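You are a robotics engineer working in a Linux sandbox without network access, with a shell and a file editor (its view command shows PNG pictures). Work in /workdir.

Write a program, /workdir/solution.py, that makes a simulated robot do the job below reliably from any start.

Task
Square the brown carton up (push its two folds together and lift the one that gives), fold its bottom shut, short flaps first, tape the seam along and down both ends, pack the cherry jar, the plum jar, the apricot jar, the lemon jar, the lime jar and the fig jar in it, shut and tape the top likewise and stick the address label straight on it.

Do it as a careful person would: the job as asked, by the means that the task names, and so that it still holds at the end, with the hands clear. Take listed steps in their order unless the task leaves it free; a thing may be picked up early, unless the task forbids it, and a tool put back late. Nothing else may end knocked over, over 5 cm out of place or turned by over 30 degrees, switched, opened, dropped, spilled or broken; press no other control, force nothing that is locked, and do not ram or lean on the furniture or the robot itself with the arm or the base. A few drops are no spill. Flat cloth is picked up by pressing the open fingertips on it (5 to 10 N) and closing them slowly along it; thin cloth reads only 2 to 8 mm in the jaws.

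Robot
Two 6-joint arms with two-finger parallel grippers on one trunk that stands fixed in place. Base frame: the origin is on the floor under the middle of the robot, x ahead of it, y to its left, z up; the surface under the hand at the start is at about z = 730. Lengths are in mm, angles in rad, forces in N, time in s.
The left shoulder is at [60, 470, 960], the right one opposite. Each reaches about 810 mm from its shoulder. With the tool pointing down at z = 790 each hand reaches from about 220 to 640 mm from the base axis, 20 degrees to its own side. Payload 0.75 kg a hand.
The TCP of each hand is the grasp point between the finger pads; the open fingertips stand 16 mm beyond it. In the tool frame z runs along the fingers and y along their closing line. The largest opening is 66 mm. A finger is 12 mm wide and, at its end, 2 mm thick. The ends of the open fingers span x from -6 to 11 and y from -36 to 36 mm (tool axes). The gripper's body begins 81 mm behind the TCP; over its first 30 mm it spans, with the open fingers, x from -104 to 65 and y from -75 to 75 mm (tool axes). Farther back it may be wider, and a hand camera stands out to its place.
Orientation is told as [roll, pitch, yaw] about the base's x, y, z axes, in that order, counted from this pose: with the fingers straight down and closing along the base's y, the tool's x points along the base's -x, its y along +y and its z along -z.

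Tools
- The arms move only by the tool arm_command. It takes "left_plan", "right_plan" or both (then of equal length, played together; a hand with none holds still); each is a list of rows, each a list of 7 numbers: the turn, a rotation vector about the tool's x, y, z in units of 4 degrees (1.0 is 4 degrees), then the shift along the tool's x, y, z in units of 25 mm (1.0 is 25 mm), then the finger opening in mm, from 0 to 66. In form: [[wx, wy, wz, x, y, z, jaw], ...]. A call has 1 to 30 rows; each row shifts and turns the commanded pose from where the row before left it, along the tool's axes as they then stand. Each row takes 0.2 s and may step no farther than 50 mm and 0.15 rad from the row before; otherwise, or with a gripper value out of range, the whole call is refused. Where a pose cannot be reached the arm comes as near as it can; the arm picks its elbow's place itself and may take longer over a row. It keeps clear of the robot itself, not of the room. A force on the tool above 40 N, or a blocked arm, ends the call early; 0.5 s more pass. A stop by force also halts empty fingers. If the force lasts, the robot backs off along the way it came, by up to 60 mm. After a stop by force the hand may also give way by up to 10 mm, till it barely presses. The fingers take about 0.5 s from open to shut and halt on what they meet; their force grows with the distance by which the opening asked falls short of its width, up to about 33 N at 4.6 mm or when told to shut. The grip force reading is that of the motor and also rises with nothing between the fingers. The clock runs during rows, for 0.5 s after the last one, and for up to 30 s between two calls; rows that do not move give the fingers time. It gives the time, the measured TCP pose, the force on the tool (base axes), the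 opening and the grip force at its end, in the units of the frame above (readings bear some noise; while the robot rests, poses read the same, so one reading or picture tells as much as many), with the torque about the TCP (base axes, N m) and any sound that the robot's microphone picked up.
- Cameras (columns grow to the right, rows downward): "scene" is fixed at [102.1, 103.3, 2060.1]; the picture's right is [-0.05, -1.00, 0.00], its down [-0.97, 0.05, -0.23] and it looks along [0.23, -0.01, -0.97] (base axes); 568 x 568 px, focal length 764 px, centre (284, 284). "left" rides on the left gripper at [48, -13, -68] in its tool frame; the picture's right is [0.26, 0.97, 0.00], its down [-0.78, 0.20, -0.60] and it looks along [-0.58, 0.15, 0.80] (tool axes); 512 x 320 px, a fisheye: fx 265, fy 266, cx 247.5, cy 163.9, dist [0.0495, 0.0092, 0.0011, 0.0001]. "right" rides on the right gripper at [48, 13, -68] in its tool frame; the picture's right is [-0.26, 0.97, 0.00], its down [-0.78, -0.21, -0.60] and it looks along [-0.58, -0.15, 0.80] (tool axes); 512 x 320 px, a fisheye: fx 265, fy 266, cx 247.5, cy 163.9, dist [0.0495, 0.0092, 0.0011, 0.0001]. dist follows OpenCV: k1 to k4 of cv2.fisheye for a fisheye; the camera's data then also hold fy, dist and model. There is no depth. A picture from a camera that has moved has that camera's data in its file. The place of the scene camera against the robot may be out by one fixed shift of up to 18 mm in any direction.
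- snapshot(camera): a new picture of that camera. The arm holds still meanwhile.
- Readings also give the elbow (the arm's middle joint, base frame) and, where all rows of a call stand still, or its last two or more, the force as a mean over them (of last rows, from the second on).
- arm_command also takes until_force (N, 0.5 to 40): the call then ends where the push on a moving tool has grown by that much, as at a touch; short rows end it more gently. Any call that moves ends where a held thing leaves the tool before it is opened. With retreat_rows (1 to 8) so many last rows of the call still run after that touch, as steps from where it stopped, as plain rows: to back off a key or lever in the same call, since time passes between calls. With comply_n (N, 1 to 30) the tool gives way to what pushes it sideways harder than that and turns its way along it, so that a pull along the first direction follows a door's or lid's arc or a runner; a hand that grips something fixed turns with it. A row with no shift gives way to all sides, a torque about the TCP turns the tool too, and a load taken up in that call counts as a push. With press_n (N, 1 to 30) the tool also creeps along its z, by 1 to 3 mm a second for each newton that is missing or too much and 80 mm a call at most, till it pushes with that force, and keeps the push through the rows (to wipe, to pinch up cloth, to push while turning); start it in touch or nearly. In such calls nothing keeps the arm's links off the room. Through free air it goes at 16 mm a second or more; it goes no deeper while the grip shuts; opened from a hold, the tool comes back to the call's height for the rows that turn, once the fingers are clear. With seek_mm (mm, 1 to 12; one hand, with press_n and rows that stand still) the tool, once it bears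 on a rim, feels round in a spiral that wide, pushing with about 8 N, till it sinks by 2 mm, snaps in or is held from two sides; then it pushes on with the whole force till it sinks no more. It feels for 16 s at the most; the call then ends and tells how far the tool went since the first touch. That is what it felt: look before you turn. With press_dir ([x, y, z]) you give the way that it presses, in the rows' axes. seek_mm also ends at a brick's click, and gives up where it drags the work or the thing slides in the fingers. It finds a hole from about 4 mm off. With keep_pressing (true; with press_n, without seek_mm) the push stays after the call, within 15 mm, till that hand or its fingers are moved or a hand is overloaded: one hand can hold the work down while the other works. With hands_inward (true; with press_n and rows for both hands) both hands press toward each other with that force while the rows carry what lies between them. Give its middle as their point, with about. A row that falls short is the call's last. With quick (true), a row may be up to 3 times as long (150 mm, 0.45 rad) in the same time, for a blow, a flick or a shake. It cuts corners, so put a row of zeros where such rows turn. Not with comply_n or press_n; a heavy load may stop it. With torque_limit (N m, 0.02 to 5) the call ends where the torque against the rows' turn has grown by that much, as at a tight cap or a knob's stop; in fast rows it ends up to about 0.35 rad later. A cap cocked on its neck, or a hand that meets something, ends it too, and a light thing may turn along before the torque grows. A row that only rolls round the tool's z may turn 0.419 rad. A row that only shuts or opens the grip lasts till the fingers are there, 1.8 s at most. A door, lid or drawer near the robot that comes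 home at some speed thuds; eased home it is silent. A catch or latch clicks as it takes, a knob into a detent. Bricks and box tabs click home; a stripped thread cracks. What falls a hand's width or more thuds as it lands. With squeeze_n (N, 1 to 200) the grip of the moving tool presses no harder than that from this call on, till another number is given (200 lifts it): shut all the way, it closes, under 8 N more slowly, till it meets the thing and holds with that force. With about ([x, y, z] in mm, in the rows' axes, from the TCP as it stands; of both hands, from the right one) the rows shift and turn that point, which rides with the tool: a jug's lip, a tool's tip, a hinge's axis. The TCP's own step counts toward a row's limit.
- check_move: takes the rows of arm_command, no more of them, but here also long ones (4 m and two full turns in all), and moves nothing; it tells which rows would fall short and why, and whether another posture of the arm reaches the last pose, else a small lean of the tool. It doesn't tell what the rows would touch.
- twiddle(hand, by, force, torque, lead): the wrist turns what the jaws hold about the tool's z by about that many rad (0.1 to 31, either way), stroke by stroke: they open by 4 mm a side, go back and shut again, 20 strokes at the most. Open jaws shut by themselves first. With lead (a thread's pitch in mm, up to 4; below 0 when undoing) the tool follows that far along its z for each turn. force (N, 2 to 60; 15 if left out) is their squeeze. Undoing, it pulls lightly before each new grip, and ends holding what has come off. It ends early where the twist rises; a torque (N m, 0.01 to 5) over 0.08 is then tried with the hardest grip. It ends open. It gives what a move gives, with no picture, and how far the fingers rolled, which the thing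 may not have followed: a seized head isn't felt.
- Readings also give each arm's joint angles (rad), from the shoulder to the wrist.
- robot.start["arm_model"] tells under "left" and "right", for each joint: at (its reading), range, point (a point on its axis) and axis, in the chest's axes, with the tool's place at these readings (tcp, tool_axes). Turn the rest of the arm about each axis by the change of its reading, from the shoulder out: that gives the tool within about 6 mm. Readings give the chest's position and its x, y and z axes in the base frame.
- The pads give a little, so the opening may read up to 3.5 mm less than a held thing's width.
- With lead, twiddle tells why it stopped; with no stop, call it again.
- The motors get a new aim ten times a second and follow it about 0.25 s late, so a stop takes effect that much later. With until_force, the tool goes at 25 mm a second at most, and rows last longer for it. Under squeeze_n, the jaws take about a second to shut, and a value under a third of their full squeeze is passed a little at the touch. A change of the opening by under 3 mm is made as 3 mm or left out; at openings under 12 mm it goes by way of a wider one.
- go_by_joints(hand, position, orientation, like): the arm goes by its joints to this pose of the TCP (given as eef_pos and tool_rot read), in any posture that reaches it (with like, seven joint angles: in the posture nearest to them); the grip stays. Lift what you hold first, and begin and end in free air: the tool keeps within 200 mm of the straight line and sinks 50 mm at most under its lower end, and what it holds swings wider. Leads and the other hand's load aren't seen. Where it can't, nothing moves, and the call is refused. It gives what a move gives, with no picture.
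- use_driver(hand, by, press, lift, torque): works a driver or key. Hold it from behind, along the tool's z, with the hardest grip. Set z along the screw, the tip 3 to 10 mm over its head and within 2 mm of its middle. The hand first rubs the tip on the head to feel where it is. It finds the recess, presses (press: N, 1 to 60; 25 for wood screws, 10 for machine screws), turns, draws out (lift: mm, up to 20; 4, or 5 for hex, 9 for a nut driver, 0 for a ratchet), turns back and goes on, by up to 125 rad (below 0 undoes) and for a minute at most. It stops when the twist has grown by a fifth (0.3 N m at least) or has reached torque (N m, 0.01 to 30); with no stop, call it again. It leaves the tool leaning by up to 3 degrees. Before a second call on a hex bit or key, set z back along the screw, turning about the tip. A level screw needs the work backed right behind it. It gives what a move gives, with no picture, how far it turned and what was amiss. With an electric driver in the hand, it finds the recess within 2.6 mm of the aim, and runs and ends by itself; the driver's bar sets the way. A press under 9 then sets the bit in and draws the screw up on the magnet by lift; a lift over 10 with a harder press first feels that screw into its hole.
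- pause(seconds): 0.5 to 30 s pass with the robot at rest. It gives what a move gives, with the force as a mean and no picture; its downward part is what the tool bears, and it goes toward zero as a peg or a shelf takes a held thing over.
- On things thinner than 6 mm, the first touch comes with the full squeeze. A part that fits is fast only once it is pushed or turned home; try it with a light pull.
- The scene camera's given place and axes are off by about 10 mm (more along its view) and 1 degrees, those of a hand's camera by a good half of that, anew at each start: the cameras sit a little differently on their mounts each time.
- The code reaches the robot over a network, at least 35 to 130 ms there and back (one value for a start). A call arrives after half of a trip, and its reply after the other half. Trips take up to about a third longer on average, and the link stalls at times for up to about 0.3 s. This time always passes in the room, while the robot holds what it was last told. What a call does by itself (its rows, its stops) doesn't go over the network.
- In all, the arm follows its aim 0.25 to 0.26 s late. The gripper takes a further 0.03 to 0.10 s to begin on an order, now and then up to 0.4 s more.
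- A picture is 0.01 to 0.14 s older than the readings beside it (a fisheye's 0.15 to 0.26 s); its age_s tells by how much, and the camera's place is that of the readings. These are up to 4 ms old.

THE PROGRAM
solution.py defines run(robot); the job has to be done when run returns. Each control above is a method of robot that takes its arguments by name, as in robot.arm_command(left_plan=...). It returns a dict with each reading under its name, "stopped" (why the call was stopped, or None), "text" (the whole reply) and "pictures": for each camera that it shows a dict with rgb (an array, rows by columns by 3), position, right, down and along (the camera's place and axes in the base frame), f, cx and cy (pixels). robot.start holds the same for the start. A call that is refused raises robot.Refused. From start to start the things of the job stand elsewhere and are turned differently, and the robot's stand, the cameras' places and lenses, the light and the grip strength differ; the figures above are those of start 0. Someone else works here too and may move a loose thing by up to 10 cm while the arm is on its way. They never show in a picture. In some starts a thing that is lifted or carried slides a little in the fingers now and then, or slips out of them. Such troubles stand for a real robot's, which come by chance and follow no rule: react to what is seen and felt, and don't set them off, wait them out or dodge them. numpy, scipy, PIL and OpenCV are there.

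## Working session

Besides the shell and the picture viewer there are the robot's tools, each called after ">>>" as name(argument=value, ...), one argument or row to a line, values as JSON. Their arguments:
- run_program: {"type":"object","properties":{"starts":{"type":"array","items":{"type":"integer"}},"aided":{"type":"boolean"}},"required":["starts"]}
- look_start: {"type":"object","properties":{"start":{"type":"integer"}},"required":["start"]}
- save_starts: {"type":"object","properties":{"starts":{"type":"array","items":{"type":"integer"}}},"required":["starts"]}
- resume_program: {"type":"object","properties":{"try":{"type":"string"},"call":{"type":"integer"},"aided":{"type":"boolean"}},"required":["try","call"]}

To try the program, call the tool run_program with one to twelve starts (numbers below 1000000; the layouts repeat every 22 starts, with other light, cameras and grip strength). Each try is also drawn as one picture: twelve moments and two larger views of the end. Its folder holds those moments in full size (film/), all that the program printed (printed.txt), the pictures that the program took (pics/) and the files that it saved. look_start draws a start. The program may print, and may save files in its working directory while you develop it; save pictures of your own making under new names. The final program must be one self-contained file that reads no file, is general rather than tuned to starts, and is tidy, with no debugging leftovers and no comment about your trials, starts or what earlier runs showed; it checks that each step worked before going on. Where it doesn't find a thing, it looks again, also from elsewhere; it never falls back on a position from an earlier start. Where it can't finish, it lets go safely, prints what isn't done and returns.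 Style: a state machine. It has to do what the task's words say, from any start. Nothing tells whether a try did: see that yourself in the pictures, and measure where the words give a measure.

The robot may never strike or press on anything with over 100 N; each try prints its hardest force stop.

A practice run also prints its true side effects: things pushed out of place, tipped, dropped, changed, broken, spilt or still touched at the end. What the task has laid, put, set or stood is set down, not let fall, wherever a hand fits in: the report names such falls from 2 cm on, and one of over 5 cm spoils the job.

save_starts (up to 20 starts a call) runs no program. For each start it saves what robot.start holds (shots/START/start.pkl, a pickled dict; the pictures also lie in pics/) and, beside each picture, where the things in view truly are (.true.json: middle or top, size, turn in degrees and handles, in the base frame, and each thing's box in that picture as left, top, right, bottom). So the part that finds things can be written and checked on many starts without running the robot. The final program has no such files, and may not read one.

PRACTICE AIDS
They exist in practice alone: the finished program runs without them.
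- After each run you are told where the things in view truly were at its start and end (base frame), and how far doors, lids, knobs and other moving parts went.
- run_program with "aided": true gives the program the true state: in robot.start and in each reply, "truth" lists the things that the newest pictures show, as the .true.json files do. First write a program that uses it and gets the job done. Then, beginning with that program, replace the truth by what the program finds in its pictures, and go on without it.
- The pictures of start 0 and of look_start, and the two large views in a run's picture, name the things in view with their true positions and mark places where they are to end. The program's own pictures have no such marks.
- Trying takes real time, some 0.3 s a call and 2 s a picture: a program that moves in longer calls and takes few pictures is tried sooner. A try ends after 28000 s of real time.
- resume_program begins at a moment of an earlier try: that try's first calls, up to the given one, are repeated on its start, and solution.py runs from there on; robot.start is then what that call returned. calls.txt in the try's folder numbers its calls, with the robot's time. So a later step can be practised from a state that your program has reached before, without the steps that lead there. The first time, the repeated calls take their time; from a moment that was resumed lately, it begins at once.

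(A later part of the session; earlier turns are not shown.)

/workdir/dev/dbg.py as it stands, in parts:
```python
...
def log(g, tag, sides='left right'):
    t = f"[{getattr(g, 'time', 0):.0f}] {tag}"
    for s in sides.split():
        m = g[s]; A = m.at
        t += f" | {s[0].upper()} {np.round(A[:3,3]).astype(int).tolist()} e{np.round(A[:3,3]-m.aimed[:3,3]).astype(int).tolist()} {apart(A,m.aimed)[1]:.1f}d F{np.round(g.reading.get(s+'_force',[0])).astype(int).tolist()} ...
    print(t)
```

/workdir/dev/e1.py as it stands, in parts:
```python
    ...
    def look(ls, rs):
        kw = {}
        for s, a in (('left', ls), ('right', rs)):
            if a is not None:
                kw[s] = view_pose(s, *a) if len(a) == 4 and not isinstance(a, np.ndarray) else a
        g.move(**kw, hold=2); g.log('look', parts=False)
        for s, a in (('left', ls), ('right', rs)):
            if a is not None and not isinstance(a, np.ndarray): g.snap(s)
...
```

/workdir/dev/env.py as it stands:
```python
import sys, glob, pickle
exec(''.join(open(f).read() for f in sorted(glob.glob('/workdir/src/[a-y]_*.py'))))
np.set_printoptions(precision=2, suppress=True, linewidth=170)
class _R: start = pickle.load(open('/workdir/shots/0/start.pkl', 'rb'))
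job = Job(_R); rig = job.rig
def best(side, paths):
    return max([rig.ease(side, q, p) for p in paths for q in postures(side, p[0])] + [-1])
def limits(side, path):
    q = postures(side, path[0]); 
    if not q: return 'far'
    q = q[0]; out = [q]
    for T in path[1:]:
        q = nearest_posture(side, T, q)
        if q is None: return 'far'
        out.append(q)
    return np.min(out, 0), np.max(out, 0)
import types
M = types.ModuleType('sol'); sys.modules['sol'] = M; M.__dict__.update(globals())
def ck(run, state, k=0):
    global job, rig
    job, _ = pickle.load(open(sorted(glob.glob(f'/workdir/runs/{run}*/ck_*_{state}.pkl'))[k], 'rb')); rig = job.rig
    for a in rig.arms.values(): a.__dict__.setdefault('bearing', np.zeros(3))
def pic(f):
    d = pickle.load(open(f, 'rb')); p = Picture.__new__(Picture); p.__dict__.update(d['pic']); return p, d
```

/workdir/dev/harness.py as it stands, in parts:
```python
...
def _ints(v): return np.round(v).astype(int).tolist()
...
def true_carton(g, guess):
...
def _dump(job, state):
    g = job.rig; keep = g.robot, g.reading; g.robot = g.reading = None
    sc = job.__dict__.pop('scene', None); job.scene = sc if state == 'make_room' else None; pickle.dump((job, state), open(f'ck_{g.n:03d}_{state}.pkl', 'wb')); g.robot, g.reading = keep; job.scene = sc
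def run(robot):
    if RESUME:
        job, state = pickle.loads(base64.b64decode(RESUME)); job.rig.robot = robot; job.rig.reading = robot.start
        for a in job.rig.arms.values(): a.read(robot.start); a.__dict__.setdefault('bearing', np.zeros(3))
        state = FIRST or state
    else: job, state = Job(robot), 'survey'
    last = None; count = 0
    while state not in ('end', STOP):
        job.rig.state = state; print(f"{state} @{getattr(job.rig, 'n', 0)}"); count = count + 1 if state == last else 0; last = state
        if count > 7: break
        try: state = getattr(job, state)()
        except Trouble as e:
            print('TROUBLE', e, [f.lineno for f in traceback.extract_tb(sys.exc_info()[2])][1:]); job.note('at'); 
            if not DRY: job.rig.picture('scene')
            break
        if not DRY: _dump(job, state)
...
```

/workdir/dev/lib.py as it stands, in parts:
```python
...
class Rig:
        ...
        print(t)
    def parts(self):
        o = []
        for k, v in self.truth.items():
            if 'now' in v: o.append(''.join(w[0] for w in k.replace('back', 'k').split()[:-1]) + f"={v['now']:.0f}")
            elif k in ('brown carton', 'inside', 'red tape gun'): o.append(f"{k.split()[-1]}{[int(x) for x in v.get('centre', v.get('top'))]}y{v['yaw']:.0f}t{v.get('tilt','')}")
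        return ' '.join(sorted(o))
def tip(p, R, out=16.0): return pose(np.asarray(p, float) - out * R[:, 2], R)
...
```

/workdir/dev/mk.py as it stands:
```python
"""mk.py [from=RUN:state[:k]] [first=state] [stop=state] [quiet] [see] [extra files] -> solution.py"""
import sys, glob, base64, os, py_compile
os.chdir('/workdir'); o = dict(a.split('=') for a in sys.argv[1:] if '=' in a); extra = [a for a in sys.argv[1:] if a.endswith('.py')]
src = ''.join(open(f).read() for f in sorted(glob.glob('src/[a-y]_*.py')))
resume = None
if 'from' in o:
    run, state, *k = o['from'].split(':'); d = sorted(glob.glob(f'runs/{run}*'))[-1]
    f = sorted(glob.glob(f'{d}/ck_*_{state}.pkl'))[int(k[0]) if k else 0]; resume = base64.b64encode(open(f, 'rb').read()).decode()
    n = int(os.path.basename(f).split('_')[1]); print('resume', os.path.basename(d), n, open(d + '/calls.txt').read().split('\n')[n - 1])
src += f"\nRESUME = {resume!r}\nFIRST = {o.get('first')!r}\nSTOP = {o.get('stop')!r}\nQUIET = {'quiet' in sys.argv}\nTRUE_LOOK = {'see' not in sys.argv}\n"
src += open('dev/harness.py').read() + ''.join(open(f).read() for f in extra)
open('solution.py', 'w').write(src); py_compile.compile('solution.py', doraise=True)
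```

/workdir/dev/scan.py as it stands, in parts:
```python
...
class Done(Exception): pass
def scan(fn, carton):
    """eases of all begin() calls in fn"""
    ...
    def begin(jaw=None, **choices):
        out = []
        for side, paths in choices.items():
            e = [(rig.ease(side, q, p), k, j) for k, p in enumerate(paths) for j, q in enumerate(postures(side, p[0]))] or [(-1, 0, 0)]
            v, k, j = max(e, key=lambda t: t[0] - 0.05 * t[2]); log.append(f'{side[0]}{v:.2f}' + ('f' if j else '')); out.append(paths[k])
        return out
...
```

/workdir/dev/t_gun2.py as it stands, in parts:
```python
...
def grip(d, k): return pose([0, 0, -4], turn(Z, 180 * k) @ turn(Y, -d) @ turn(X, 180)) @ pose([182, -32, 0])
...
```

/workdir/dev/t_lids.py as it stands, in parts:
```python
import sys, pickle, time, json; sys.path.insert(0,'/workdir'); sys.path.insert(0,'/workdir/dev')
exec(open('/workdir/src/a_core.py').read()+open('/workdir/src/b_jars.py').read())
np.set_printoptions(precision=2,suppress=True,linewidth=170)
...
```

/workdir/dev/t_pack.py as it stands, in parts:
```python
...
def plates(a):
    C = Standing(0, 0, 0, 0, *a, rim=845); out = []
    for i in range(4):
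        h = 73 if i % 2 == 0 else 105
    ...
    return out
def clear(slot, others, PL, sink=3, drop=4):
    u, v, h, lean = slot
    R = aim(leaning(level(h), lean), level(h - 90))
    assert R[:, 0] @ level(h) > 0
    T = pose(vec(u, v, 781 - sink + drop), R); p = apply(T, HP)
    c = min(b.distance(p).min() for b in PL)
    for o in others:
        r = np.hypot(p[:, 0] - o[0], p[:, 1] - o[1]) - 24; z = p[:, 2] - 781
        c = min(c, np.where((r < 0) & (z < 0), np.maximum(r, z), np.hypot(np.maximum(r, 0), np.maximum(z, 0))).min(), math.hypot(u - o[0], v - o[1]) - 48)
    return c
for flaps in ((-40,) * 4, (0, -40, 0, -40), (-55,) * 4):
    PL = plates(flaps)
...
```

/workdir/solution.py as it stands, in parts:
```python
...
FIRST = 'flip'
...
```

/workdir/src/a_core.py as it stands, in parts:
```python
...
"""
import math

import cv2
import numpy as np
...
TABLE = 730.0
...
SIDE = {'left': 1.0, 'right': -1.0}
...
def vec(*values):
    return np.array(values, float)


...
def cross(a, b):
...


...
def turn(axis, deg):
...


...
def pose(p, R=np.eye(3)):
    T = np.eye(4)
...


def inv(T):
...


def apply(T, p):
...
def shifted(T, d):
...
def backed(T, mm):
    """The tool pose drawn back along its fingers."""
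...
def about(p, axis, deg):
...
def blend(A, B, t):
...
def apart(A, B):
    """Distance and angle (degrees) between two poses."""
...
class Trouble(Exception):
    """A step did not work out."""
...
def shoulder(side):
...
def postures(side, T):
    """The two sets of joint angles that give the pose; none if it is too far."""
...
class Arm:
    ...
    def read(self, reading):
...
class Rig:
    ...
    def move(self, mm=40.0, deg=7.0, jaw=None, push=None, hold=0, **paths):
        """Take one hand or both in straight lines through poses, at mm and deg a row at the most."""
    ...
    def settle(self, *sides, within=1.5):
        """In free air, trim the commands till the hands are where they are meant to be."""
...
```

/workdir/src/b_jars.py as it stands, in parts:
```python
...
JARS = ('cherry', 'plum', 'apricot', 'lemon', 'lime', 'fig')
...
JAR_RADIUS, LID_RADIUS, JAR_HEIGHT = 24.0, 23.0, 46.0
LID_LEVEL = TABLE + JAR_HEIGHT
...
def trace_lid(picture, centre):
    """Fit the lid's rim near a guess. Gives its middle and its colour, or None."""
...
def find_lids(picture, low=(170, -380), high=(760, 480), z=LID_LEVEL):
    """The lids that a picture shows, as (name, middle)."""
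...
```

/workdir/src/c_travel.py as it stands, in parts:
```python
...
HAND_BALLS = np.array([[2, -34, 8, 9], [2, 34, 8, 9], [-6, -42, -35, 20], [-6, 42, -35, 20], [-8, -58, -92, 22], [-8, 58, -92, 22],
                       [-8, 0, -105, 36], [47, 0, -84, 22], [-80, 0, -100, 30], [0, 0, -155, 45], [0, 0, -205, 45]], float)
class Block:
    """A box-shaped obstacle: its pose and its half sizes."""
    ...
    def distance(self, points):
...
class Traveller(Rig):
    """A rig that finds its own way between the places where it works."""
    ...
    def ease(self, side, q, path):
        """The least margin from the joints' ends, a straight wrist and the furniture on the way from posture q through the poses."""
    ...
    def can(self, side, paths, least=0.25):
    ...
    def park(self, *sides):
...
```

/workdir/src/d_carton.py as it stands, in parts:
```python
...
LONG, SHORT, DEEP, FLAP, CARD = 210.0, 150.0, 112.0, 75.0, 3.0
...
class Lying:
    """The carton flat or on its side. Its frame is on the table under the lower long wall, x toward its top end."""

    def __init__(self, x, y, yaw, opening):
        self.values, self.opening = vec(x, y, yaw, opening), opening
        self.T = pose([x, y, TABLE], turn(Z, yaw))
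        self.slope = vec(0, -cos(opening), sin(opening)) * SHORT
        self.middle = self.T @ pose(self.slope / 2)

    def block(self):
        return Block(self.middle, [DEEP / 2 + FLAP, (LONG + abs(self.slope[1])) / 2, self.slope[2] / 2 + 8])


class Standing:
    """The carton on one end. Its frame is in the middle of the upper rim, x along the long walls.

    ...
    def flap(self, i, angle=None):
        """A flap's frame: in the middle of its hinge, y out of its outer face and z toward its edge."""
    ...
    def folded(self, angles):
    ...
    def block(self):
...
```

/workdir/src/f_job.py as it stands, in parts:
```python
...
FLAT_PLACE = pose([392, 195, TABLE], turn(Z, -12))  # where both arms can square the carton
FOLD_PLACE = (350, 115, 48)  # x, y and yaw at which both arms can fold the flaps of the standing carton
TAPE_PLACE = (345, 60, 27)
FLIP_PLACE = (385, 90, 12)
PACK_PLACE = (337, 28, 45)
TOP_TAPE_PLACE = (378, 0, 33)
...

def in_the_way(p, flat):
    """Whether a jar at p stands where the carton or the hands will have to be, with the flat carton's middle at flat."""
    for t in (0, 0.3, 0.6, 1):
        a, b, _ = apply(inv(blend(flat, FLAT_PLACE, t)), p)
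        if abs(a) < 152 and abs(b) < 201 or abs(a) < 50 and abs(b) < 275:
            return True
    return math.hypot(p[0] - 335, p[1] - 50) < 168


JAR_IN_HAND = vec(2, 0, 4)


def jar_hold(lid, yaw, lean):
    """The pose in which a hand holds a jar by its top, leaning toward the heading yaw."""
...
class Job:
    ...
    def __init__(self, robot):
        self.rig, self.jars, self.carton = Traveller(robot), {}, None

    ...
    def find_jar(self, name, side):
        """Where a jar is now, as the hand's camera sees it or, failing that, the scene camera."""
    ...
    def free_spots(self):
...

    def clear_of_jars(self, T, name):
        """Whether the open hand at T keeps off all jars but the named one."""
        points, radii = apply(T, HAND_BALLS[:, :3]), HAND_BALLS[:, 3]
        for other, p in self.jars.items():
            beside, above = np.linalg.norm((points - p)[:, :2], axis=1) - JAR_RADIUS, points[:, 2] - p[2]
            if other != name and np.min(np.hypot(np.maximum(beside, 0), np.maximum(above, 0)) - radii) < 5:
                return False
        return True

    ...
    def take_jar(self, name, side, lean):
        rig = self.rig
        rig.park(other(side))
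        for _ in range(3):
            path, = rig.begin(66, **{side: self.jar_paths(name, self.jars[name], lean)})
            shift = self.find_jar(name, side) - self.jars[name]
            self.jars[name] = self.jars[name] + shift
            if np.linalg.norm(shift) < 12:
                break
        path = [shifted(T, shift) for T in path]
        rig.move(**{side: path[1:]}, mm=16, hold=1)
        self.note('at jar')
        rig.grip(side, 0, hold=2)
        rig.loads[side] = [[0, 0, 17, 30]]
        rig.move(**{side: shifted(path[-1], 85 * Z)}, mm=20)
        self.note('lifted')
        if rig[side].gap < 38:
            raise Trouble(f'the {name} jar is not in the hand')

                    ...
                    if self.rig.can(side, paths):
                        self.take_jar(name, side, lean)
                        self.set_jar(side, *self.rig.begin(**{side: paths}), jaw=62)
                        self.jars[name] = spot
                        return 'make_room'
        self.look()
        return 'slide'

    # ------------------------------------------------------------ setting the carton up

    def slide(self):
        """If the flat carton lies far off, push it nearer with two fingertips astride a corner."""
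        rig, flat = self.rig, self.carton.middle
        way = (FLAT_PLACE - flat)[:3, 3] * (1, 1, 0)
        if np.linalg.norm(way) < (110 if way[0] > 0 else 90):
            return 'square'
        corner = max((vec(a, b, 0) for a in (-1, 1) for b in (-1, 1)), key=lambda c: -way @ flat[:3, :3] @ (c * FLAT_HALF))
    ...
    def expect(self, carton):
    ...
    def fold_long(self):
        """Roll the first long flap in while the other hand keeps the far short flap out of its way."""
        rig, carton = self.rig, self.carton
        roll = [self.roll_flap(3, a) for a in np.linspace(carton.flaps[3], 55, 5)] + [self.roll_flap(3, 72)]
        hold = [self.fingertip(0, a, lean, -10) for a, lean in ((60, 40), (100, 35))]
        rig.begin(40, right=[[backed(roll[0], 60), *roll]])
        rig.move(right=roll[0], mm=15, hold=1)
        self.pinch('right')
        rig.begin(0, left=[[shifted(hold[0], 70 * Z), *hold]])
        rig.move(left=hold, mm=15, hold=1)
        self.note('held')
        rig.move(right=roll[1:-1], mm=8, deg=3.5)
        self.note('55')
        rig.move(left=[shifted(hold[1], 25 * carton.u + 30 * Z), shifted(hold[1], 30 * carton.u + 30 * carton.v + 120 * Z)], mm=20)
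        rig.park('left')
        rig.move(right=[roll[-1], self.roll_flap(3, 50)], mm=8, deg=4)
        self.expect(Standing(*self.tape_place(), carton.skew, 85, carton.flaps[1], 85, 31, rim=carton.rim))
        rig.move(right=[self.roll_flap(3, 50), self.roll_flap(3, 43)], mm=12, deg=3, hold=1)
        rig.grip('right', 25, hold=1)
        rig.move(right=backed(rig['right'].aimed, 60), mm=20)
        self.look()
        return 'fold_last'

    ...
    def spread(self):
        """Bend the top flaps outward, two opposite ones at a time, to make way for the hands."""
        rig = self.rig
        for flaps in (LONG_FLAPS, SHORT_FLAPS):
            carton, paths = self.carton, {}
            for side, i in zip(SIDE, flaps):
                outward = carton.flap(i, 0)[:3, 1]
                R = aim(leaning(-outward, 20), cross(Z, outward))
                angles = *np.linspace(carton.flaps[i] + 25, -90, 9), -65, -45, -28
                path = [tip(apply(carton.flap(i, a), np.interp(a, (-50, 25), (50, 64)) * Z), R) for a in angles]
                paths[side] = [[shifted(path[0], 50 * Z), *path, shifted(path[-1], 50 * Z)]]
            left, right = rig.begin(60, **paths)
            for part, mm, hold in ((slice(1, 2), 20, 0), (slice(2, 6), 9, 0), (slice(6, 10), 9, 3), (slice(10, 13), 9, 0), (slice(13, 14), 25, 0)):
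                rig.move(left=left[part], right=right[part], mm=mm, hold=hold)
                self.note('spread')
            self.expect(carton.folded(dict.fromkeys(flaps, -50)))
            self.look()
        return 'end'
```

>>> resume_program(
  try="070_start0",
  call=300,
  aided=true,
)

```text
start 0: the program ran to its end; ended at 663 s after 67 calls; force stops 0; side effects: none; picture: runs/075_start0/film.png
truly, at the start (base frame, mm): cherry jar middle [352.0, -91.0, 753.0], turned 42.0 degrees; brown carton inside top [357.0, 255.0, 808.0], turned -90.0 degrees; plum jar middle [296.0, -181.0, 753.0], turned 144.0 degrees; apricot jar middle [512.0, -121.0, 753.0], turned -179.0 degrees; lemon jar middle [577.0, 97.0, 753.0], turned -28.0 degrees; lime jar middle [504.0, -38.0, 753.0], turned -81.0 degrees; fig jar middle [438.0, -191.0, 753.0], turned 176.0 degrees; address label middle [624.0, -114.0, 805.0], turned -76.0 degrees; brown carton back wall middle [406.0, 105.0, 741.0], turned to 178.0 degrees (shut 90.0, open 0.0); brown carton back bottom flap middle [312.0, 105.0, 741.0], turned to 0.0 degrees (shut 90.0, open 0.0); brown carton right wall middle [406.0, 75.0, 734.0], turned to 2.0 degrees (shut 90.0, open 0.0); brown carton right bottom flap middle [316.0, 75.0, 734.0], turned to -0.0 degrees (shut 90.0, open 0.0); brown carton back top flap middle [500.0, 105.0, 741.0], turned to 0.0 degrees (shut 90.0, open 0.0); brown carton left wall middle [407.0, 285.0, 738.0], turned to 2.0 degrees (shut 90.0, open 0.0); brown carton front bottom flap middle [313.0, 255.0, 732.0], turned to 0.0 degrees (shut 90.0, open 0.0); brown carton left bottom flap middle [317.0, 285.0, 738.0], turned to 0.0 degrees (shut 90.0,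 open 0.0)
truly, at the end (base frame, mm): brown carton middle [286.0, 81.0, 787.0], turned 42.0 degrees; cherry jar middle [281.0, -117.0, 753.0], turned 42.0 degrees; brown carton inside top [337.0, 24.0, 738.0], turned 42.0 degrees; plum jar middle [296.0, -181.0, 753.0], turned 144.0 degrees; apricot jar middle [512.0, -121.0, 753.0], turned -179.0 degrees; lemon jar middle [577.0, 97.0, 753.0], turned -28.0 degrees; lime jar middle [504.0, -38.0, 753.0], turned -81.0 degrees; fig jar middle [438.0, -191.0, 753.0], turned 176.0 degrees; address label middle [624.0, -114.0, 805.0], turned -76.0 degrees; brown carton front top flap middle [268.0, 101.0, 871.0], turned to -43.7 degrees (shut 90.0, open 0.0); growing cup middle [295.0, -335.0, 752.0], turned -90.0 degrees; chives name plate middle [280.0, -435.0, 754.0], turned -90.0 degrees; growing cup middle [385.0, -335.0, 752.0], turned -90.0 degrees; brown carton right top flap middle [436.0, 112.0, 867.0], turned to -43.3 degrees (shut 90.0, open 0.0); brown carton left top flap middle [237.0, -65.0, 866.0], turned to -44.8 degrees (shut 90.0, open 0.0); thyme name plate middle [280.0, -510.0, 754.0], turned -90.0 degrees
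truly, parts that move: brown carton back wall turns from 90 (shut) to 0 (open) degrees: 178 at the start, 90.2 to 178 on the way, 90.3 at the end; brown carton back bottom flap turns from 90 (shut) to 0 (open) degrees: 0 at the start, 0 to 90.3 on the way, 90.1 at the end; brown carton right wall turns from 90 (shut) to 0 (open) degrees: 2 at the start, 2 to 89.8 on the way, 89.7 at the end; brown carton right bottom flap turns from 90 (shut) to 0 (open) degrees: -0 at the start, -0 to 90 on the way, 89.8 at the end; brown carton back top flap turns from 90 (shut) to 0 (open) degrees: 0 at the start, -85 to 1.5 on the way, -43 at the end; brown carton left wall turns from 90 (shut) to 0 (open) degrees: 2 at the start, 2 to 89.8 on the way, 89.7 at the end; brown carton front bottom flap turns from 90 (shut) to 0 (open) degrees: 0 at the start, 0 to 90.3 on the way, 90.2 at the end; brown carton left bottom flap turns from 90 (shut) to 0 (open) degrees: 0 at the start, 0 to 90 on the way, 89.8 at the end
F[10,-7,-5] g48 S[349,65,15,2,90,90,90,90] t[0.7,-0.04,977.31]
  [558] turned L e[2,-1,2] 1d F[-9,10,5] g48 R e[1,-1,0] 1d F[7,-9,1] g48 L[342,156,11,90] t[1.0,-0.0,-0.01]
  [560] down L e[4,0,7] 1d F[-13,21,14] g48 R e[3,0,7] 1d F[1,-22,8] g48 L[344,157,11,90] t[1.0,0.01,0.0]
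  [563] off L e[1,1,1] 1d F[3,-1,-7] g48 R e[0,-1,1] 0d F[5,3,-3] g48 L[343,158,11,90] t[1.0,0.01,-0.0]
  [573] squeezed L e[1,1,1] 1d F[-7,17,6] g48 R e[2,1,5] 0d F[-3,-18,5] g48 L[344,159,11,90] t[1.0,0.01,-0.01]
  [576] turning L e[0,1,0] 0d F[2,9,-6] g48 R e[-1,1,2] 0d F[8,-8,-4] g48 S[364,87,12,-1,90,1,0,1] t[0.71,-0.01,929.43]
  [579] turned L e[1,1,1] 1d F[0,12,3] g48 R e[1,1,3] 0d F[4,-11,2] g48 S[385,91,12,0,90,1,0,1] t[0.0,-0.0,871.01]
  [581] down L e[1,1,1] 1d F[-6,18,4] g48 R e[1,1,4] 0d F[-2,-20,4] g48 S[386,91,12,0,90,1,0,1] t[0.0,0.01,844.2]
  [584] off L e[2,1,1] 0d F[3,-1,-6] g48 R e[1,0,5] 0d F[4,4,-4] g48 S[383,92,12,0,0,1,0,1] t[0.0,0.0,843.24]
  [595] look S[383,92,12,0,0,1,0,0] t[0.0,0.01,843.37]
draw_near @332
  [602] pinched L e[1,2,-2] 1d F[2,-4,9] g2 S[383,92,12,0,0,0,0,1] t[0.0,-0.0,843.62]
  [611] look S[335,26,44,0,0,1,0,0] t[-0.0,0.0,843.34]
spread @343
  [623] spread L e[-2,1,1] 0d F[0,0,3] g60 R e[1,-3,-2] 1d F[0,2,2] g60 S[336,26,44,0,0,1,0,1] t[-0.0,0.0,843.12]
  [625] spread L e[4,-2,6] 1d F[6,-7,4] g60 R e[-5,3,3] 1d F[0,3,6] g60 S[337,25,43,0,0,-31,0,-32] t[-0.0,0.0,843.16]
  [628] spread L e[2,-1,4] 1d F[2,-1,8] g60 R e[-3,5,7] 1d F[0,4,7] g60 S[337,25,43,0,0,-86,0,-85] t[-0.0,-0.0,843.38]
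  [630] spread L e[0,1,2] 1d F[-2,5,-1] g60 R e[0,-1,-1] 0d F[-1,0,-4] g60 S[337,25,43,0,0,-44,0,-43] t[0.0,0.01,843.15]
  [631] spread L e[1,0,0] 1d F[1,0,-4] g60 R e[0,-2,-3] 0d F[-1,-1,-3] g60 S[337,25,43,0,0,-44,0,-43] t[0.0,0.0,843.12]
  [639] look S[337,25,43,0,0,-44,0,-50] t[0.0,0.0,843.34]
  [648] spread L e[0,-1,1] 1d F[1,-1,3] g60 R e[3,0,-1] 1d F[0,2,2] g60 S[337,25,43,0,0,-44,0,-43] t[0.0,0.0,843.12]
  [651] spread L e[1,-4,6] 0d F[-6,3,4] g60 R e[4,2,7] 1d F[3,8,2] g60 S[339,27,42,0,-31,-44,-31,-43] t[-0.0,-0.0,843.21]
  [654] spread L e[2,-2,6] 1d F[0,-2,6] g60 R e[4,1,3] 1d F[0,1,6] g60 S[339,26,42,0,-86,-44,-88,-43] t[0.0,-0.01,843.44]
  [656] spread L e[2,-1,-2] 0d F[-1,1,-4] g60 R e[3,-1,3] 1d F[-2,-4,-1] g60 S[339,27,42,0,-43,-44,-45,-43] t[-0.0,-0.0,843.2]
  [657] spread L e[2,-2,-2] 0d F[0,1,-4] g60 R e[2,0,2] 0d F[0,-1,-4] g60 S[339,27,42,0,-43,-44,-45,-43] t[-0.0,0.0,843.12]
  [662] look S[338,28,42,0,-43,-44,-45,-50] t[-0.0,0.0,843.32]
```

```bash
cd /workdir && python3 - <<'E'
s=open('dev/t_pack.py').read()
s=s[:s.index("for flaps in")].replace("rim=845","rim=843").replace("781 - sink + drop","(783 if abs(u) > 30 else 779) - sink + drop").replace("z = p[:, 2] - 781","z = p[:, 2] - (783 if abs(o[0]) > 30 else 779)").replace("sink=3, drop=4","sink=4, drop=3")
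s+='''
from scipy.optimize import minimize
PL = plates((-44,) * 4)
f = lambda s: (-s[0], -s[1], s[2] + 180, s[3])
def cs(x, order):
    a, b, m = x[:4], x[4:8], (0, *x[8:])
    S = [a, f(a), b, f(b), m, f(m)] if order == 0 else [m, f(m), a, f(a), b, f(b)]
    return np.array([clear(S[k], S[:k], PL) for k in (1, 3, 5)])
for order in (0, 1):
  for h in (20, 55, 90, 130):
    x0 = vec(62, 34, 45, 13, 62, -34, -45, 13, 32, h, 8)
    for it in range(2):
        r = minimize(lambda x: np.log(np.exp(-cs(x, order)).sum()), x0, method='Nelder-Mead', options=dict(maxfev=900, initial_simplex=np.vstack([x0, x0 + np.diag([4, 4, 8, 4] * 2 + [4, 10, 4])]))); x0 = r.x
    print(order, np.round(r.x), np.round(cs(r.x, order), 1))
'''
open('dev/t_pack.py','w').write(s)
E
timeout 550 python3 dev/t_pack.py
```

```text
0 [ 56.  33.  44.  13.  58. -35. -44.  16.  31.  31.   8.] [7.1 7.4 1.1]
0 [ 60.  33.  44.  14.  67. -30. -42.  13.  29.  51.   6.] [7.3 7.3 6.1]
0 [ 64.  36.  47.  13.  63. -33. -41.  17.  26.  90.   2.] [6.8 7.  4.9]
0 [ 68.  32.  43.  14.  67. -34. -45.  13.  29. 129.   6.] [6.5 7.  6. ]
1 [ 61.  33.  44.  13.  61. -34. -44.  15.  31.  31.   8.] [1.1 7.1 7.2]
1 [ 63.  38.  48.  14.  61. -32. -43.  15.  30.  51.   6.] [6.  6.9 7.4]
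1 [ 64.  36.  47.  13.  63. -33. -41.  17.  26.  90.   2.] [4.9 6.8 7. ]
1 [ 66.  37.  46.  15.  67. -32. -40.  17.  31. 129.   7.] [5.8 7.1 7. ]
```

```bash
cd /workdir && python3 - <<'E'
s=open('src/f_job.py').read()
s=s.replace('''JAR_IN_HAND = vec(2, 0, 4)
''','''JAR_IN_HAND = vec(2, 0, 4)
# Places in the carton: along, across and the floor's height; then the hand's heading and lean that keep it off the walls.
SLOTS = [(0, 29, 3, 232, -6), (0, -29, 3, 52, -6), (64, 33, 7, 224, -14), (64, -33, 7, 136, -14), (-64, 33, 7, -44, -14), (-64, -33, 7, 44, -14)]
''')
s=s.replace("""            self.expect(carton.folded(dict.fromkeys(flaps, -50)))
            self.look()
        return 'end'
""","""            self.expect(carton.folded(dict.fromkeys(flaps, -44)))
            self.look()
        return 'pack'

    def slot_paths(self, side, slot):
        \"\"\"The ways down to a place in the carton; the hand may come leaning, for more reach.\"\"\"
        u, v, floor, yaw, lean = slot
        lid = apply(self.carton.T, [u, v, 0]) * (1, 1, 0) + (LID_LEVEL + floor + 1) * Z
        T, axis = jar_hold(lid, self.carton.yaw + yaw, lean), cross(lid - shoulder(side), Z)
        return [[shifted(about(lid, axis, tilt) @ T, 175 * Z), shifted(about(lid, axis, tilt / 3) @ T, 115 * Z), shifted(T, 60 * Z), T]
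                for tilt in (0, 12, 24)]

    def pack(self):
        rig = self.rig
        name = next((name for name in JARS if name not in self.packed), None)
        if name is None:
            return 'fold_short'
        for slot in (slot for slot in SLOTS if slot not in self.packed.values()):
            for side in ('right', 'left'):
                if rig.can(side, self.slot_paths(side, slot), 0.15) and rig.can(side, self.jar_paths(name, self.jars[name], slot[-1]), 0.15):
                    self.take_jar(name, side, slot[-1])
                    self.set_jar(side, *rig.begin(**{side: self.slot_paths(side, slot)}), jaw=55)
                    self.packed[name] = slot
                    del self.jars[name]
                    self.look()
                    return 'pack'
        if self.move_jar(name, [p for p in self.free_spots() if self.handy(name, p)]):
            return 'pack'
        raise Trouble(f'the {name} jar is out of reach')

    def handy(self, name, spot):
        \"\"\"Whether a jar at this spot could be taken for packing.\"\"\"
        return any(np.linalg.norm((spot - shoulder(side))[:2]) < 560 for side in SIDE) and self.carton.block().distance(spot + 40 * Z) > 85
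""")
a=s.index("    def clear_of_jars"); b=s.index("    # ------------------------------------------------------------ setting the carton up")
s=s[:a]+'''    def is_clear(self, T, name):
        """Whether the open hand at T keeps off the standing carton and off all jars but the named one."""
        points, radii = apply(T, HAND_BALLS[:, :3]), HAND_BALLS[:, 3]
        for other, p in self.jars.items():
            beside, above = np.linalg.norm((points - p)[:, :2], axis=1) - JAR_RADIUS, points[:, 2] - p[2]
            if other != name and np.min(np.hypot(np.maximum(beside, 0), np.maximum(above, 0)) - radii) < 5:
                return False
        return all(np.min(part.distance(points) - radii) > 4 for part in self.carton.parts())

    def jar_paths(self, name, lid, lean):
        """The ways down to a jar's place with the hand leaning so."""
        holds = [jar_hold(lid, yaw, lean) for yaw in range(0, 360, 15)]
        paths = [[shifted(backed(T, 40), 55 * Z), shifted(backed(T, 40), 25 * Z), backed(T, 30), T] for T in holds]
        return [path for path in paths if all(self.is_clear(T, name) for T in path[::-1])]

    def take_jar(self, name, side, lean):
        rig = self.rig
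        rig.park(other(side))
        for _ in range(3):
            path, = rig.begin(66, **{side: [path[1:] for path in self.jar_paths(name, self.jars[name], lean)]})
            shift = self.find_jar(name, side) - self.jars[name]
            self.jars[name] = self.jars[name] + shift
            if np.linalg.norm(shift) < 12 and apart(rig[side].aimed, path[0])[0] < 1:
                break
        else:
            raise Trouble(f'the {name} jar is not where it was seen')
        path = [shifted(T, shift) for T in path]
        rig.move(**{side: path[1:]}, mm=16, hold=1)
        self.note('at jar')
        rig.grip(side, 0, hold=2)
        rig.loads[side] = [[0, 0, 17, 30]]
        rig.move(**{side: shifted(path[-1], 85 * Z)}, mm=20)
        self.note('lifted')
        if rig[side].gap < 38:
            raise Trouble(f'the {name} jar is not in the hand')

    def set_jar(self, side, path, jaw):
        rig = self.rig
        rig.move(**{side: path[1:-1]}, mm=20)
        rig.settle(side, within=2.5)
        rig.move(**{side: path[-1]}, mm=12, hold=1)
        self.note('jar down')
        held = rig[side].gap > 38
        rig.grip(side, jaw, hold=1)
        rig.loads[side] = ()
        rig.move(**{side: path[-2::-1]}, mm=22)
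        if not held:
            raise Trouble('the jar has slipped out of the hand')

    def move_jar(self, name, spots):
        """Stand a jar on the nearest of the spots that a hand can take it to; False if there is none."""
        rig = self.rig
        holds = [(side, lean) for lean in (12, 28, 42) for side in ('right', 'left') if rig.can(side, self.jar_paths(name, self.jars[name], lean))]
        for spot in sorted(spots, key=lambda p: np.linalg.norm(p - self.jars[name])):
            if all(np.linalg.norm(spot - p) > 70 for other, p in self.jars.items() if other != name):
                for side, lean in holds:
                    paths = self.jar_paths(name, spot, lean)
                    if rig.can(side, paths):
                        self.take_jar(name, side, lean)
                        self.set_jar(side, *rig.begin(**{side: paths}), jaw=62)
                        self.jars[name] = spot
                        return True
        return False

    def make_room(self):
        """Stand the jars that are in the way to one side."""
        flat = self.carton.middle
        spots = [p for p in self.free_spots() if not in_the_way(p, flat)]
        for name in sorted((name for name, p in self.jars.items() if in_the_way(p, flat)), key=lambda name: self.jars[name][1]):
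            if self.move_jar(name, spots):
                return 'make_room'
        self.look()
        return 'slide'

'''+s[b:]
s=s.replace("self.rig, self.jars, self.carton = Traveller(robot), {}, None","self.rig, self.jars, self.packed, self.carton = Traveller(robot), {}, {}, None")
open('src/f_job.py','w').write(s)
s=open('src/d_carton.py').read()
s=s.replace("""self.slope[2] / 2 + 8])
""","""self.slope[2] / 2 + 8])

    def parts(self):
        return []
""")
s+='''
    def parts(self):
        """Blocks that cover the walls and the upper flaps closely."""
        body = Block(shifted(self.T, (TABLE - self.rim) / 2 * Z), [108, 78, (self.rim - TABLE) / 2])
        return [body] + [Block(self.flap(i) @ pose(FLAP / 2 * Z), [(SHORT, LONG)[i % 2] / 2, 2, FLAP / 2]) for i in range(4)]
'''
open('src/d_carton.py','w').write(s)
s=open('dev/harness.py').read()
s=s.replace("        state = FIRST or state\n","        state = FIRST or state; job.__dict__.setdefault('packed', {})\n")
s=s.replace("job.scene = sc if state == 'make_room' else None","job.scene = sc if state in ('make_room', 'pack') else None")
open('dev/harness.py','w').write(s)
E
cat > dev/t_a.py <<'E'
exec(open('/workdir/dev/scan.py').read())
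for place in ((337, 28, 45), (337, 10, 45), (340, -5, 45)):
  job.carton = Standing(*place, 0, -44, -44, -44, -44, rim=843)
  for side in SIDE:
    print(place, side, [[round(float(max([rig.ease(side, q, p) for q in postures(side, p[0])[:1]] + [-1])), 2) for p in job.slot_paths(side, s)] for s in SLOTS])
E
python3 dev/t_a.py
```

```text
(337, 28, 45) left [[0.35, 0.35, 0.35], [0.35, 0.35, 0.35], [0.35, 0.35, 0.35], [0.35, 0.35, 0.35], [0.35, 0.35, 0.35], [0.35, 0.35, 0.35]]
(337, 28, 45) right [[0.26, 0.26, 0.26], [-1.0, 0.16, 0.16], [-1.0, 0.05, 0.05], [-1.0, 0.04, 0.04], [0.32, 0.32, 0.32], [0.32, 0.32, 0.32]]
(337, 10, 45) left [[0.35, 0.35, 0.35], [0.32, 0.32, 0.32], [0.35, 0.35, 0.35], [0.35, 0.35, 0.35], [0.31, 0.31, 0.31], [0.33, 0.33, 0.33]]
(337, 10, 45) right [[0.33, 0.33, 0.33], [0.23, 0.23, 0.23], [-1.0, 0.16, 0.16], [-1.0, 0.15, 0.15], [0.35, 0.35, 0.35], [0.35, 0.35, 0.35]]
(340, -5, 45) left [[0.32, 0.32, 0.32], [0.27, 0.27, 0.27], [0.31, 0.31, 0.31], [0.33, 0.33, 0.33], [0.25, 0.25, 0.25], [0.27, 0.27, 0.27]]
(340, -5, 45) right [[0.35, 0.35, 0.35], [0.28, 0.28, 0.28], [0.22, 0.22, 0.22], [0.21, 0.21, 0.21], [0.35, 0.35, 0.35], [0.35, 0.35, 0.35]]
```

```bash
cd /workdir && python3 - <<'E'
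s=open('src/f_job.py').read()
s=s.replace("PACK_PLACE = (337, 28, 45)","PACK_PLACE = (335, 10, 45)")
s=s.replace("""    return math.hypot(p[0] - 335, p[1] - 50) < 168
""","""    for x, y, yaw in (FOLD_PLACE, TAPE_PLACE, FLIP_PLACE, PACK_PLACE):
        u, v, _ = np.abs((p - (x, y, 0)) @ turn(Z, yaw))
        if math.hypot(max(u - LONG / 2, 0), max(v - SHORT / 2, 0)) < 52:
            return True
    return False
""")
s=s.replace("""            path, = rig.begin(66, **{side: [path[1:] for path in self.jar_paths(name, self.jars[name], lean)]})
            shift = self.find_jar(name, side) - self.jars[name]
            self.jars[name] = self.jars[name] + shift
            if np.linalg.norm(shift) < 12 and apart(rig[side].aimed, path[0])[0] < 1:
""","""            path, = rig.begin(66, **{side: self.jar_paths(name, self.jars[name], lean)})
            rig.move(**{side: path[1]}, mm=20)
            shift = self.find_jar(name, side) - self.jars[name]
            self.jars[name] = self.jars[name] + shift
            if np.linalg.norm(shift) < 12 and apart(rig[side].aimed, path[1])[0] < 1:
""")
s=s.replace("""        rig.move(**{side: path[1:]}, mm=16, hold=1)
        self.note('at jar')""","""        rig.move(**{side: path[2:]}, mm=16, hold=1)
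        self.note('at jar')""")
s=s.replace("rig.move(**{side: shifted(path[-1], 85 * Z)}, mm=20)","rig.move(**{side: path[-2::-1]}, mm=20)")
s=s.replace('''    def move_jar(self, name, spots):
        """Stand a jar on the nearest of the spots that a hand can take it to; False if there is none."""''','''    def move_jar(self, name, suits):
        """Stand a jar on the nearest free spot that suits and that a hand can take it to; False if there is none."""''')
s=s.replace("for lean in (12, 28, 42) for side in ('right', 'left') if rig.can(side, self.jar_paths(name, self.jars[name], lean))]","for lean in (12, 28, -28, 42) for side in ('right', 'left')\n                 if rig.can(side, self.jar_paths(name, self.jars[name], lean))]")
s=s.replace("for spot in sorted(spots, key=lambda p: np.linalg.norm(p - self.jars[name])):\n            if all(np.linalg.norm(spot - p) > 70 for other, p in self.jars.items() if other != name):","for spot in sorted(self.free_spots(), key=lambda p: np.linalg.norm(p - self.jars[name])):\n            if all(np.linalg.norm(spot - p) > 70 for other, p in self.jars.items() if other != name) and suits(spot):")
s=s.replace("        spots = [p for p in self.free_spots() if not in_the_way(p, flat)]\n","")
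s=s.replace("if self.move_jar(name, spots):","if self.move_jar(name, lambda spot: not in_the_way(spot, flat)):")
a=s.index("    def pack(self):"); b=s.index("    def handy(")
s=s[:a]+'''    def way_to_pack(self, name, lid):
        """A hand and a free place in the carton for a jar that stands there, or None."""
        for slot in (slot for slot in SLOTS if slot not in self.packed.values()):
            for side in ('right', 'left'):
                if self.rig.can(side, self.slot_paths(side, slot), 0.08) and self.rig.can(side, self.jar_paths(name, lid, slot[-1]), 0.15):
                    return side, slot
        return None

    def pack(self):
        name = next((name for name in JARS if name not in self.packed), None)
        if name is None:
            return 'fold_short'
        way = self.way_to_pack(name, self.jars[name])
        if way:
            side, slot = way
            self.take_jar(name, side, slot[-1])
            self.set_jar(side, *self.rig.begin(**{side: self.slot_paths(side, slot)}), jaw=55)
            self.packed[name] = slot
            del self.jars[name]
        elif not self.move_jar(name, lambda spot: self.way_to_pack(name, spot)):
            raise Trouble(f'the {name} jar is out of reach')
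        self.look()
        return 'pack'
'''
open('src/f_job.py','w').write(s)
s=open('dev/harness.py').read()
s=s.replace("if count > 7: break","if count > 14: break")
open('dev/harness.py','w').write(s)
E
cat > dev/x7.py <<'E'

_pack = Job.pack
def _p(self):
    g = self.rig
    if getattr(self, 'scene', None) is None:
        self.look()
        for k, p in find_lids(self.scene):
            if k in self.jars and np.linalg.norm(p - self.jars[k]) > 15: self.jars[k] = p
    r = _pack(self); C = inv(true_carton(g, self.carton).T)
    print('   jars', {k[:2]: _ints(apply(C @ g.fix, g.truth[k + ' jar']['centre'])) + [g.truth[k + ' jar']['tilt']] for k in self.packed if k + ' jar' in g.truth})
    return r
Job.pack = _p
E
python3 dev/mk.py from=075:end first=pack stop=fold_short dev/x7.py
```

```text
resume 075_start0 367 367 662.5 s snapshot
```

>>> resume_program(
  try="075_start0",
  call=367,
  aided=true,
)

```text
start 0: the program ran to its end; ended at 682 s after 2 calls; force stops 0; side effects: none; picture: runs/076_start0/film.png
truly, at the start (base frame, mm): cherry jar middle [352.0, -91.0, 753.0], turned 42.0 degrees; brown carton inside top [357.0, 255.0, 808.0], turned -90.0 degrees; plum jar middle [296.0, -181.0, 753.0], turned 144.0 degrees; apricot jar middle [512.0, -121.0, 753.0], turned -179.0 degrees; lemon jar middle [577.0, 97.0, 753.0], turned -28.0 degrees; lime jar middle [504.0, -38.0, 753.0], turned -81.0 degrees; fig jar middle [438.0, -191.0, 753.0], turned 176.0 degrees; address label middle [624.0, -114.0, 805.0], turned -76.0 degrees; brown carton back wall middle [406.0, 105.0, 741.0], turned to 178.0 degrees (shut 90.0, open 0.0); brown carton back bottom flap middle [312.0, 105.0, 741.0], turned to 0.0 degrees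 (shut 90.0, open 0.0); brown carton right wall middle [406.0, 75.0, 734.0], turned to 2.0 degrees (shut 90.0, open 0.0); brown carton right bottom flap middle [316.0, 75.0, 734.0], turned to -0.0 degrees (shut 90.0, open 0.0); brown carton back top flap middle [500.0, 105.0, 741.0], turned to 0.0 degrees (shut 90.0, open 0.0); brown carton left wall middle [407.0, 285.0, 738.0], turned to 2.0 degrees (shut 90.0, open 0.0); brown carton front bottom flap middle [313.0, 255.0, 732.0], turned to 0.0 degrees (shut 90.0, open 0.0); brown carton left bottom flap middle [317.0, 285.0, 738.0], turned to 0.0 degrees (shut 90.0, open 0.0)
truly, at the end (base frame, mm): brown carton middle [286.0, 81.0, 787.0], turned 42.0 degrees; cherry jar middle [281.0, -117.0, 753.0], turned 42.0 degrees; brown carton inside top [337.0, 24.0, 738.0], turned 42.0 degrees; plum jar middle [296.0, -181.0, 753.0], turned 144.0 degrees; apricot jar middle [512.0, -121.0, 753.0], turned -179.0 degrees; lemon jar middle [577.0, 97.0, 753.0], turned -28.0 degrees; lime jar middle [504.0, -38.0, 753.0], turned -81.0 degrees; fig jar middle [438.0, -191.0, 753.0], turned 176.0 degrees; address label middle [624.0, -114.0, 805.0], turned -76.0 degrees; brown carton front top flap middle [268.0, 101.0, 871.0], turned to -43.7 degrees (shut 90.0, open 0.0); growing cup middle [295.0, -335.0, 752.0], turned -90.0 degrees; chives name plate middle [280.0, -435.0, 754.0], turned -90.0 degrees; growing cup middle [385.0, -335.0, 752.0], turned -90.0 degrees; brown carton right top flap middle [436.0, 112.0, 867.0], turned to -43.3 degrees (shut 90.0, open 0.0); brown carton left top flap middle [237.0, -65.0, 866.0], turned to -44.8 degrees (shut 90.0, open 0.0); thyme name plate middle [280.0, -510.0, 754.0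], turned -90.0 degrees
truly, parts that move: brown carton back wall turns from 90 (shut) to 0 (open) degrees: 178 at the start, 90.2 to 178 on the way, 90.3 at the end; brown carton back bottom flap turns from 90 (shut) to 0 (open) degrees: 0 at the start, 0 to 90.3 on the way, 90.1 at the end; brown carton right wall turns from 90 (shut) to 0 (open) degrees: 2 at the start, 2 to 89.8 on the way, 89.7 at the end; brown carton right bottom flap turns from 90 (shut) to 0 (open) degrees: -0 at the start, -0 to 90 on the way, 89.8 at the end; brown carton back top flap turns from 90 (shut) to 0 (open) degrees: 0 at the start, -85 to 1.5 on the way, -43 at the end; brown carton left wall turns from 90 (shut) to 0 (open) degrees: 2 at the start, 2 to 89.8 on the way, 89.7 at the end; brown carton front bottom flap turns from 90 (shut) to 0 (open) degrees: 0 at the start, 0 to 90.3 on the way, 90.2 at the end; brown carton left bottom flap turns from 90 (shut) to 0 (open) degrees: 0 at the start, 0 to 90 on the way, 89.8 at the end
pack @367
  [662] look S[338,28,42,0,-43,-44,-45,-50] t[-0.0,0.0,843.32]
TROUBLE the cherry jar is out of reach [1633, 1488]
  [662] at S[338,28,42,0,-43,-44,-45,-50] t[-0.0,0.0,843.32]
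```

```bash
cd /workdir && python3 - <<'E'
s=open('src/f_job.py').read()
a=s.index("def in_the_way"); b=s.index("JAR_IN_HAND")
s=s[:a]+'''def near_place(p, *places):
    """Whether a jar at p stands too near to the standing carton at one of the places."""
    offsets = [np.abs((p - (x, y, 0)) @ turn(Z, yaw))[:2] for x, y, yaw in places]
    return any(np.linalg.norm(np.maximum(offset - (LONG / 2, SHORT / 2), 0)) < 52 for offset in offsets)


def in_the_way(p, flat):
    """Whether a jar at p stands where the carton or the hands will have to be, with the flat carton's middle at flat."""
    for t in (0, 0.3, 0.6, 1):
        a, b, _ = apply(inv(blend(flat, FLAT_PLACE, t)), p)
        if abs(a) < 152 and abs(b) < 201 or abs(a) < 50 and abs(b) < 275:
            return True
    return near_place(p, FOLD_PLACE, TAPE_PLACE, FLIP_PLACE, PACK_PLACE)


'''+s[b:]
a=s.index("    def is_clear"); b=s.index("    def take_jar")
s=s[:a]+'''    def is_clear(self, path, name):
        """Whether the open hand keeps off the standing carton and off all jars but the named one."""
        points, radii = np.array([apply(T, HAND_BALLS[:, :3]) for T in path]), HAND_BALLS[:, 3]
        for other, p in self.jars.items():
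            beside, above = np.linalg.norm((points - p)[..., :2], axis=-1) - JAR_RADIUS, points[..., 2] - p[2]
            if other != name and np.min(np.hypot(np.maximum(beside, 0), np.maximum(above, 0)) - radii) < 5:
                return False
        return all(np.min(part.distance(points) - radii) > 4 for part in self.carton.parts)

    def jar_paths(self, name, lid, lean):
        """The ways down to a jar's place with the hand leaning so."""
        holds = [jar_hold(lid, yaw, lean) for yaw in range(0, 360, 15)]
        paths = [[shifted(backed(T, 40), 55 * Z), shifted(backed(T, 40), 25 * Z), backed(T, 30), T] for T in holds]
        return [path for path in paths if self.is_clear(path, name)]

    def follow_jars(self):
        """Note where the scene camera sees a jar that is no longer in its old place."""
        for name, p in find_lids(self.scene):
            if name in self.jars and np.linalg.norm(p - self.jars[name]) > 12 and not trace_lid(self.scene, self.jars[name]):
                self.jars[name] = p

'''+s[b:]
s=s.replace("        for spot in sorted(self.free_spots(), key","        for spot in sorted(self.free_spots() if holds else [], key")
s=s.replace("""        rig, carton = self.rig, self.carton
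        placed = Standing(*PACK_PLACE, 0,""","""        rig, carton = self.rig, self.carton
        self.follow_jars()
        places = np.linspace(carton.values[:3], PACK_PLACE, 3)
        for name, p in self.jars.items():
            if near_place(p, *places) and self.move_jar(name, lambda spot: not near_place(spot, *places)):
                self.look()
                return 'draw_near'
        placed = Standing(*PACK_PLACE, 0,""")
s=s.replace("""            return 'fold_short'
        way = self.way_to_pack""","""            return 'fold_short'
        self.follow_jars()
        way = self.way_to_pack""")
s=s.replace("""        for slot in (slot for slot in SLOTS if slot not in self.packed.values()):
            for side in ('right', 'left'):
                if self.rig.can(side, self.slot_paths(side, slot), 0.08) and self.rig.can(side, self.jar_paths(name, lid, slot[-1]), 0.15):
                    return side, slot
        return None
""","""        free = [slot for slot in SLOTS if slot not in self.packed.values()]
        for lean in sorted({slot[-1] for slot in free}, key=abs):
            paths = self.jar_paths(name, lid, lean)
            for side in (side for side in ('right', 'left') if self.rig.can(side, paths, 0.15)):
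                for slot in free:
                    if slot[-1] == lean and self.rig.can(side, self.slot_paths(side, slot), 0.08):
                        return side, slot
        return None
""")
open('src/f_job.py','w').write(s)
s=open('src/d_carton.py').read()
s=s.replace("""
    def parts(self):
        return []
""","").replace('''toward its top end."""
''','''toward its top end."""

    parts = ()
''').replace("    def parts(self):","    @cached_property\n    def parts(self):")
open('src/d_carton.py','w').write(s)
s=open('src/a_core.py').read()
s=s.replace("import math\n","import math\nfrom functools import cached_property\n")
open('src/a_core.py','w').write(s)
E
cat > dev/x7.py <<'E'

_pack = Job.pack
def _p(self):
    g = self.rig
    r = _pack(self); C = inv(true_carton(g, self.carton).T)
    print('   jars', {k[:2]: _ints(apply(C @ g.fix, g.truth[k + ' jar']['centre'])) + [g.truth[k + ' jar']['tilt']] for k in self.packed if k + ' jar' in g.truth})
    return r
Job.pack = _p
E
python3 - <<'E'
s=open('/workdir/dev/harness.py').read()
s=s.replace("job.__dict__.setdefault('packed', {})\n","job.__dict__.setdefault('packed', {})\n        if job.scene is None and state in ('draw_near', 'pack', 'make_room'): job.look()\n")
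open('/workdir/dev/harness.py','w').write(s)
E
python3 dev/mk.py from=075:draw_near stop=fold_short dev/x7.py
```

```text
resume 075_start0 332 332 595.1 s snapshot
```

>>> resume_program(
  try="075_start0",
  call=332,
  aided=true,
)

```text
start 0: the program ran to its end; ended at 606 s after 11 calls; force stops 0; side effects: none; picture: runs/077_start0/film.png
truly, at the start (base frame, mm): cherry jar middle [352.0, -91.0, 753.0], turned 42.0 degrees; brown carton inside top [357.0, 255.0, 808.0], turned -90.0 degrees; plum jar middle [296.0, -181.0, 753.0], turned 144.0 degrees; apricot jar middle [512.0, -121.0, 753.0], turned -179.0 degrees; lemon jar middle [577.0, 97.0, 753.0], turned -28.0 degrees; lime jar middle [504.0, -38.0, 753.0], turned -81.0 degrees; fig jar middle [438.0, -191.0, 753.0], turned 176.0 degrees; address label middle [624.0, -114.0, 805.0], turned -76.0 degrees; brown carton back wall middle [406.0, 105.0, 741.0], turned to 178.0 degrees (shut 90.0, open 0.0); brown carton back bottom flap middle [312.0, 105.0, 741.0], turned to 0.0 degrees (shut 90.0, open 0.0); brown carton right wall middle [406.0, 75.0, 734.0], turned to 2.0 degrees (shut 90.0, open 0.0); brown carton right bottom flap middle [316.0, 75.0, 734.0], turned to -0.0 degrees (shut 90.0, open 0.0); brown carton back top flap middle [500.0, 105.0, 741.0], turned to 0.0 degrees (shut 90.0, open 0.0); brown carton left wall middle [407.0, 285.0, 738.0], turned to 2.0 degrees (shut 90.0, open 0.0); brown carton front bottom flap middle [313.0, 255.0, 732.0], turned to 0.0 degrees (shut 90.0, open 0.0); brown carton left bottom flap middle [317.0, 285.0, 738.0], turned to 0.0 degrees (shut 90.0, open 0.0)
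truly, at the end (base frame, mm): brown carton middle [366.0, 163.0, 787.0], turned 12.0 degrees; cherry jar middle [281.0, -117.0, 753.0], turned 42.0 degrees; brown carton inside top [381.0, 88.0, 738.0], turned 12.0 degrees; plum jar middle [296.0, -181.0, 753.0], turned 144.0 degrees; apricot jar middle [512.0, -121.0, 753.0], turned -179.0 degrees; lemon jar middle [577.0, 97.0, 753.0], turned -28.0 degrees; lime jar middle [504.0, -38.0, 753.0], turned -81.0 degrees; fig jar middle [438.0, -191.0, 753.0], turned 176.0 degrees; address label middle [624.0, -114.0, 805.0], turned -76.0 degrees; brown carton front top flap middle [366.0, 163.0, 881.0], turned to 0.7 degrees (shut 90.0, open 0.0); growing cup middle [295.0, -335.0, 752.0], turned -90.0 degrees; chives name plate middle [280.0, -435.0, 754.0], turned -90.0 degrees; brown carton left top flap middle [277.0, 67.0, 877.0], turned to 0.0 degrees (shut 90.0, open 0.0); growing cup middle [385.0, -335.0, 752.0], turned -90.0 degrees; thyme name plate middle [280.0, -510.0, 754.0], turned -90.0 degrees; brown carton right top flap middle [486.0, 110.0, 877.0], turned to 0.5 degrees (shut 90.0, open 0.0)
truly, parts that move: brown carton back wall turns from 90 (shut) to 0 (open) degrees: 178 at the start, 90.2 to 178 on the way, 90.2 at the end; brown carton back bottom flap turns from 90 (shut) to 0 (open) degrees: 0 at the start, 0 to 90.3 on the way, 90.1 at the end; brown carton right wall turns from 90 (shut) to 0 (open) degrees: 2 at the start, 2 to 89.8 on the way, 89.8 at the end; brown carton right bottom flap turns from 90 (shut) to 0 (open) degrees: -0 at the start, -0 to 90 on the way, 89.9 at the end; brown carton back top flap turns from 90 (shut) to 0 (open) degrees: 0 at the start, 0 to 1.5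 on the way, 1.3 at the end; brown carton left wall turns from 90 (shut) to 0 (open) degrees: 2 at the start, 2 to 89.8 on the way, 89.8 at the end; brown carton front bottom flap turns from 90 (shut) to 0 (open) degrees: 0 at the start, 0 to 90.3 on the way, 90.2 at the end; brown carton left bottom flap turns from 90 (shut) to 0 (open) degrees: 0 at the start, 0 to 90 on the way, 89.9 at the end
  [595] look S[383,92,12,0,0,1,0,0] t[0.0,0.01,843.37]
draw_near @333
TROUBLE the cherry jar is not to be seen [1441, 1053, 1014, 982]
  [605] at S[382,92,12,0,0,1,0,0] t[0.0,0.01,843.28]
```

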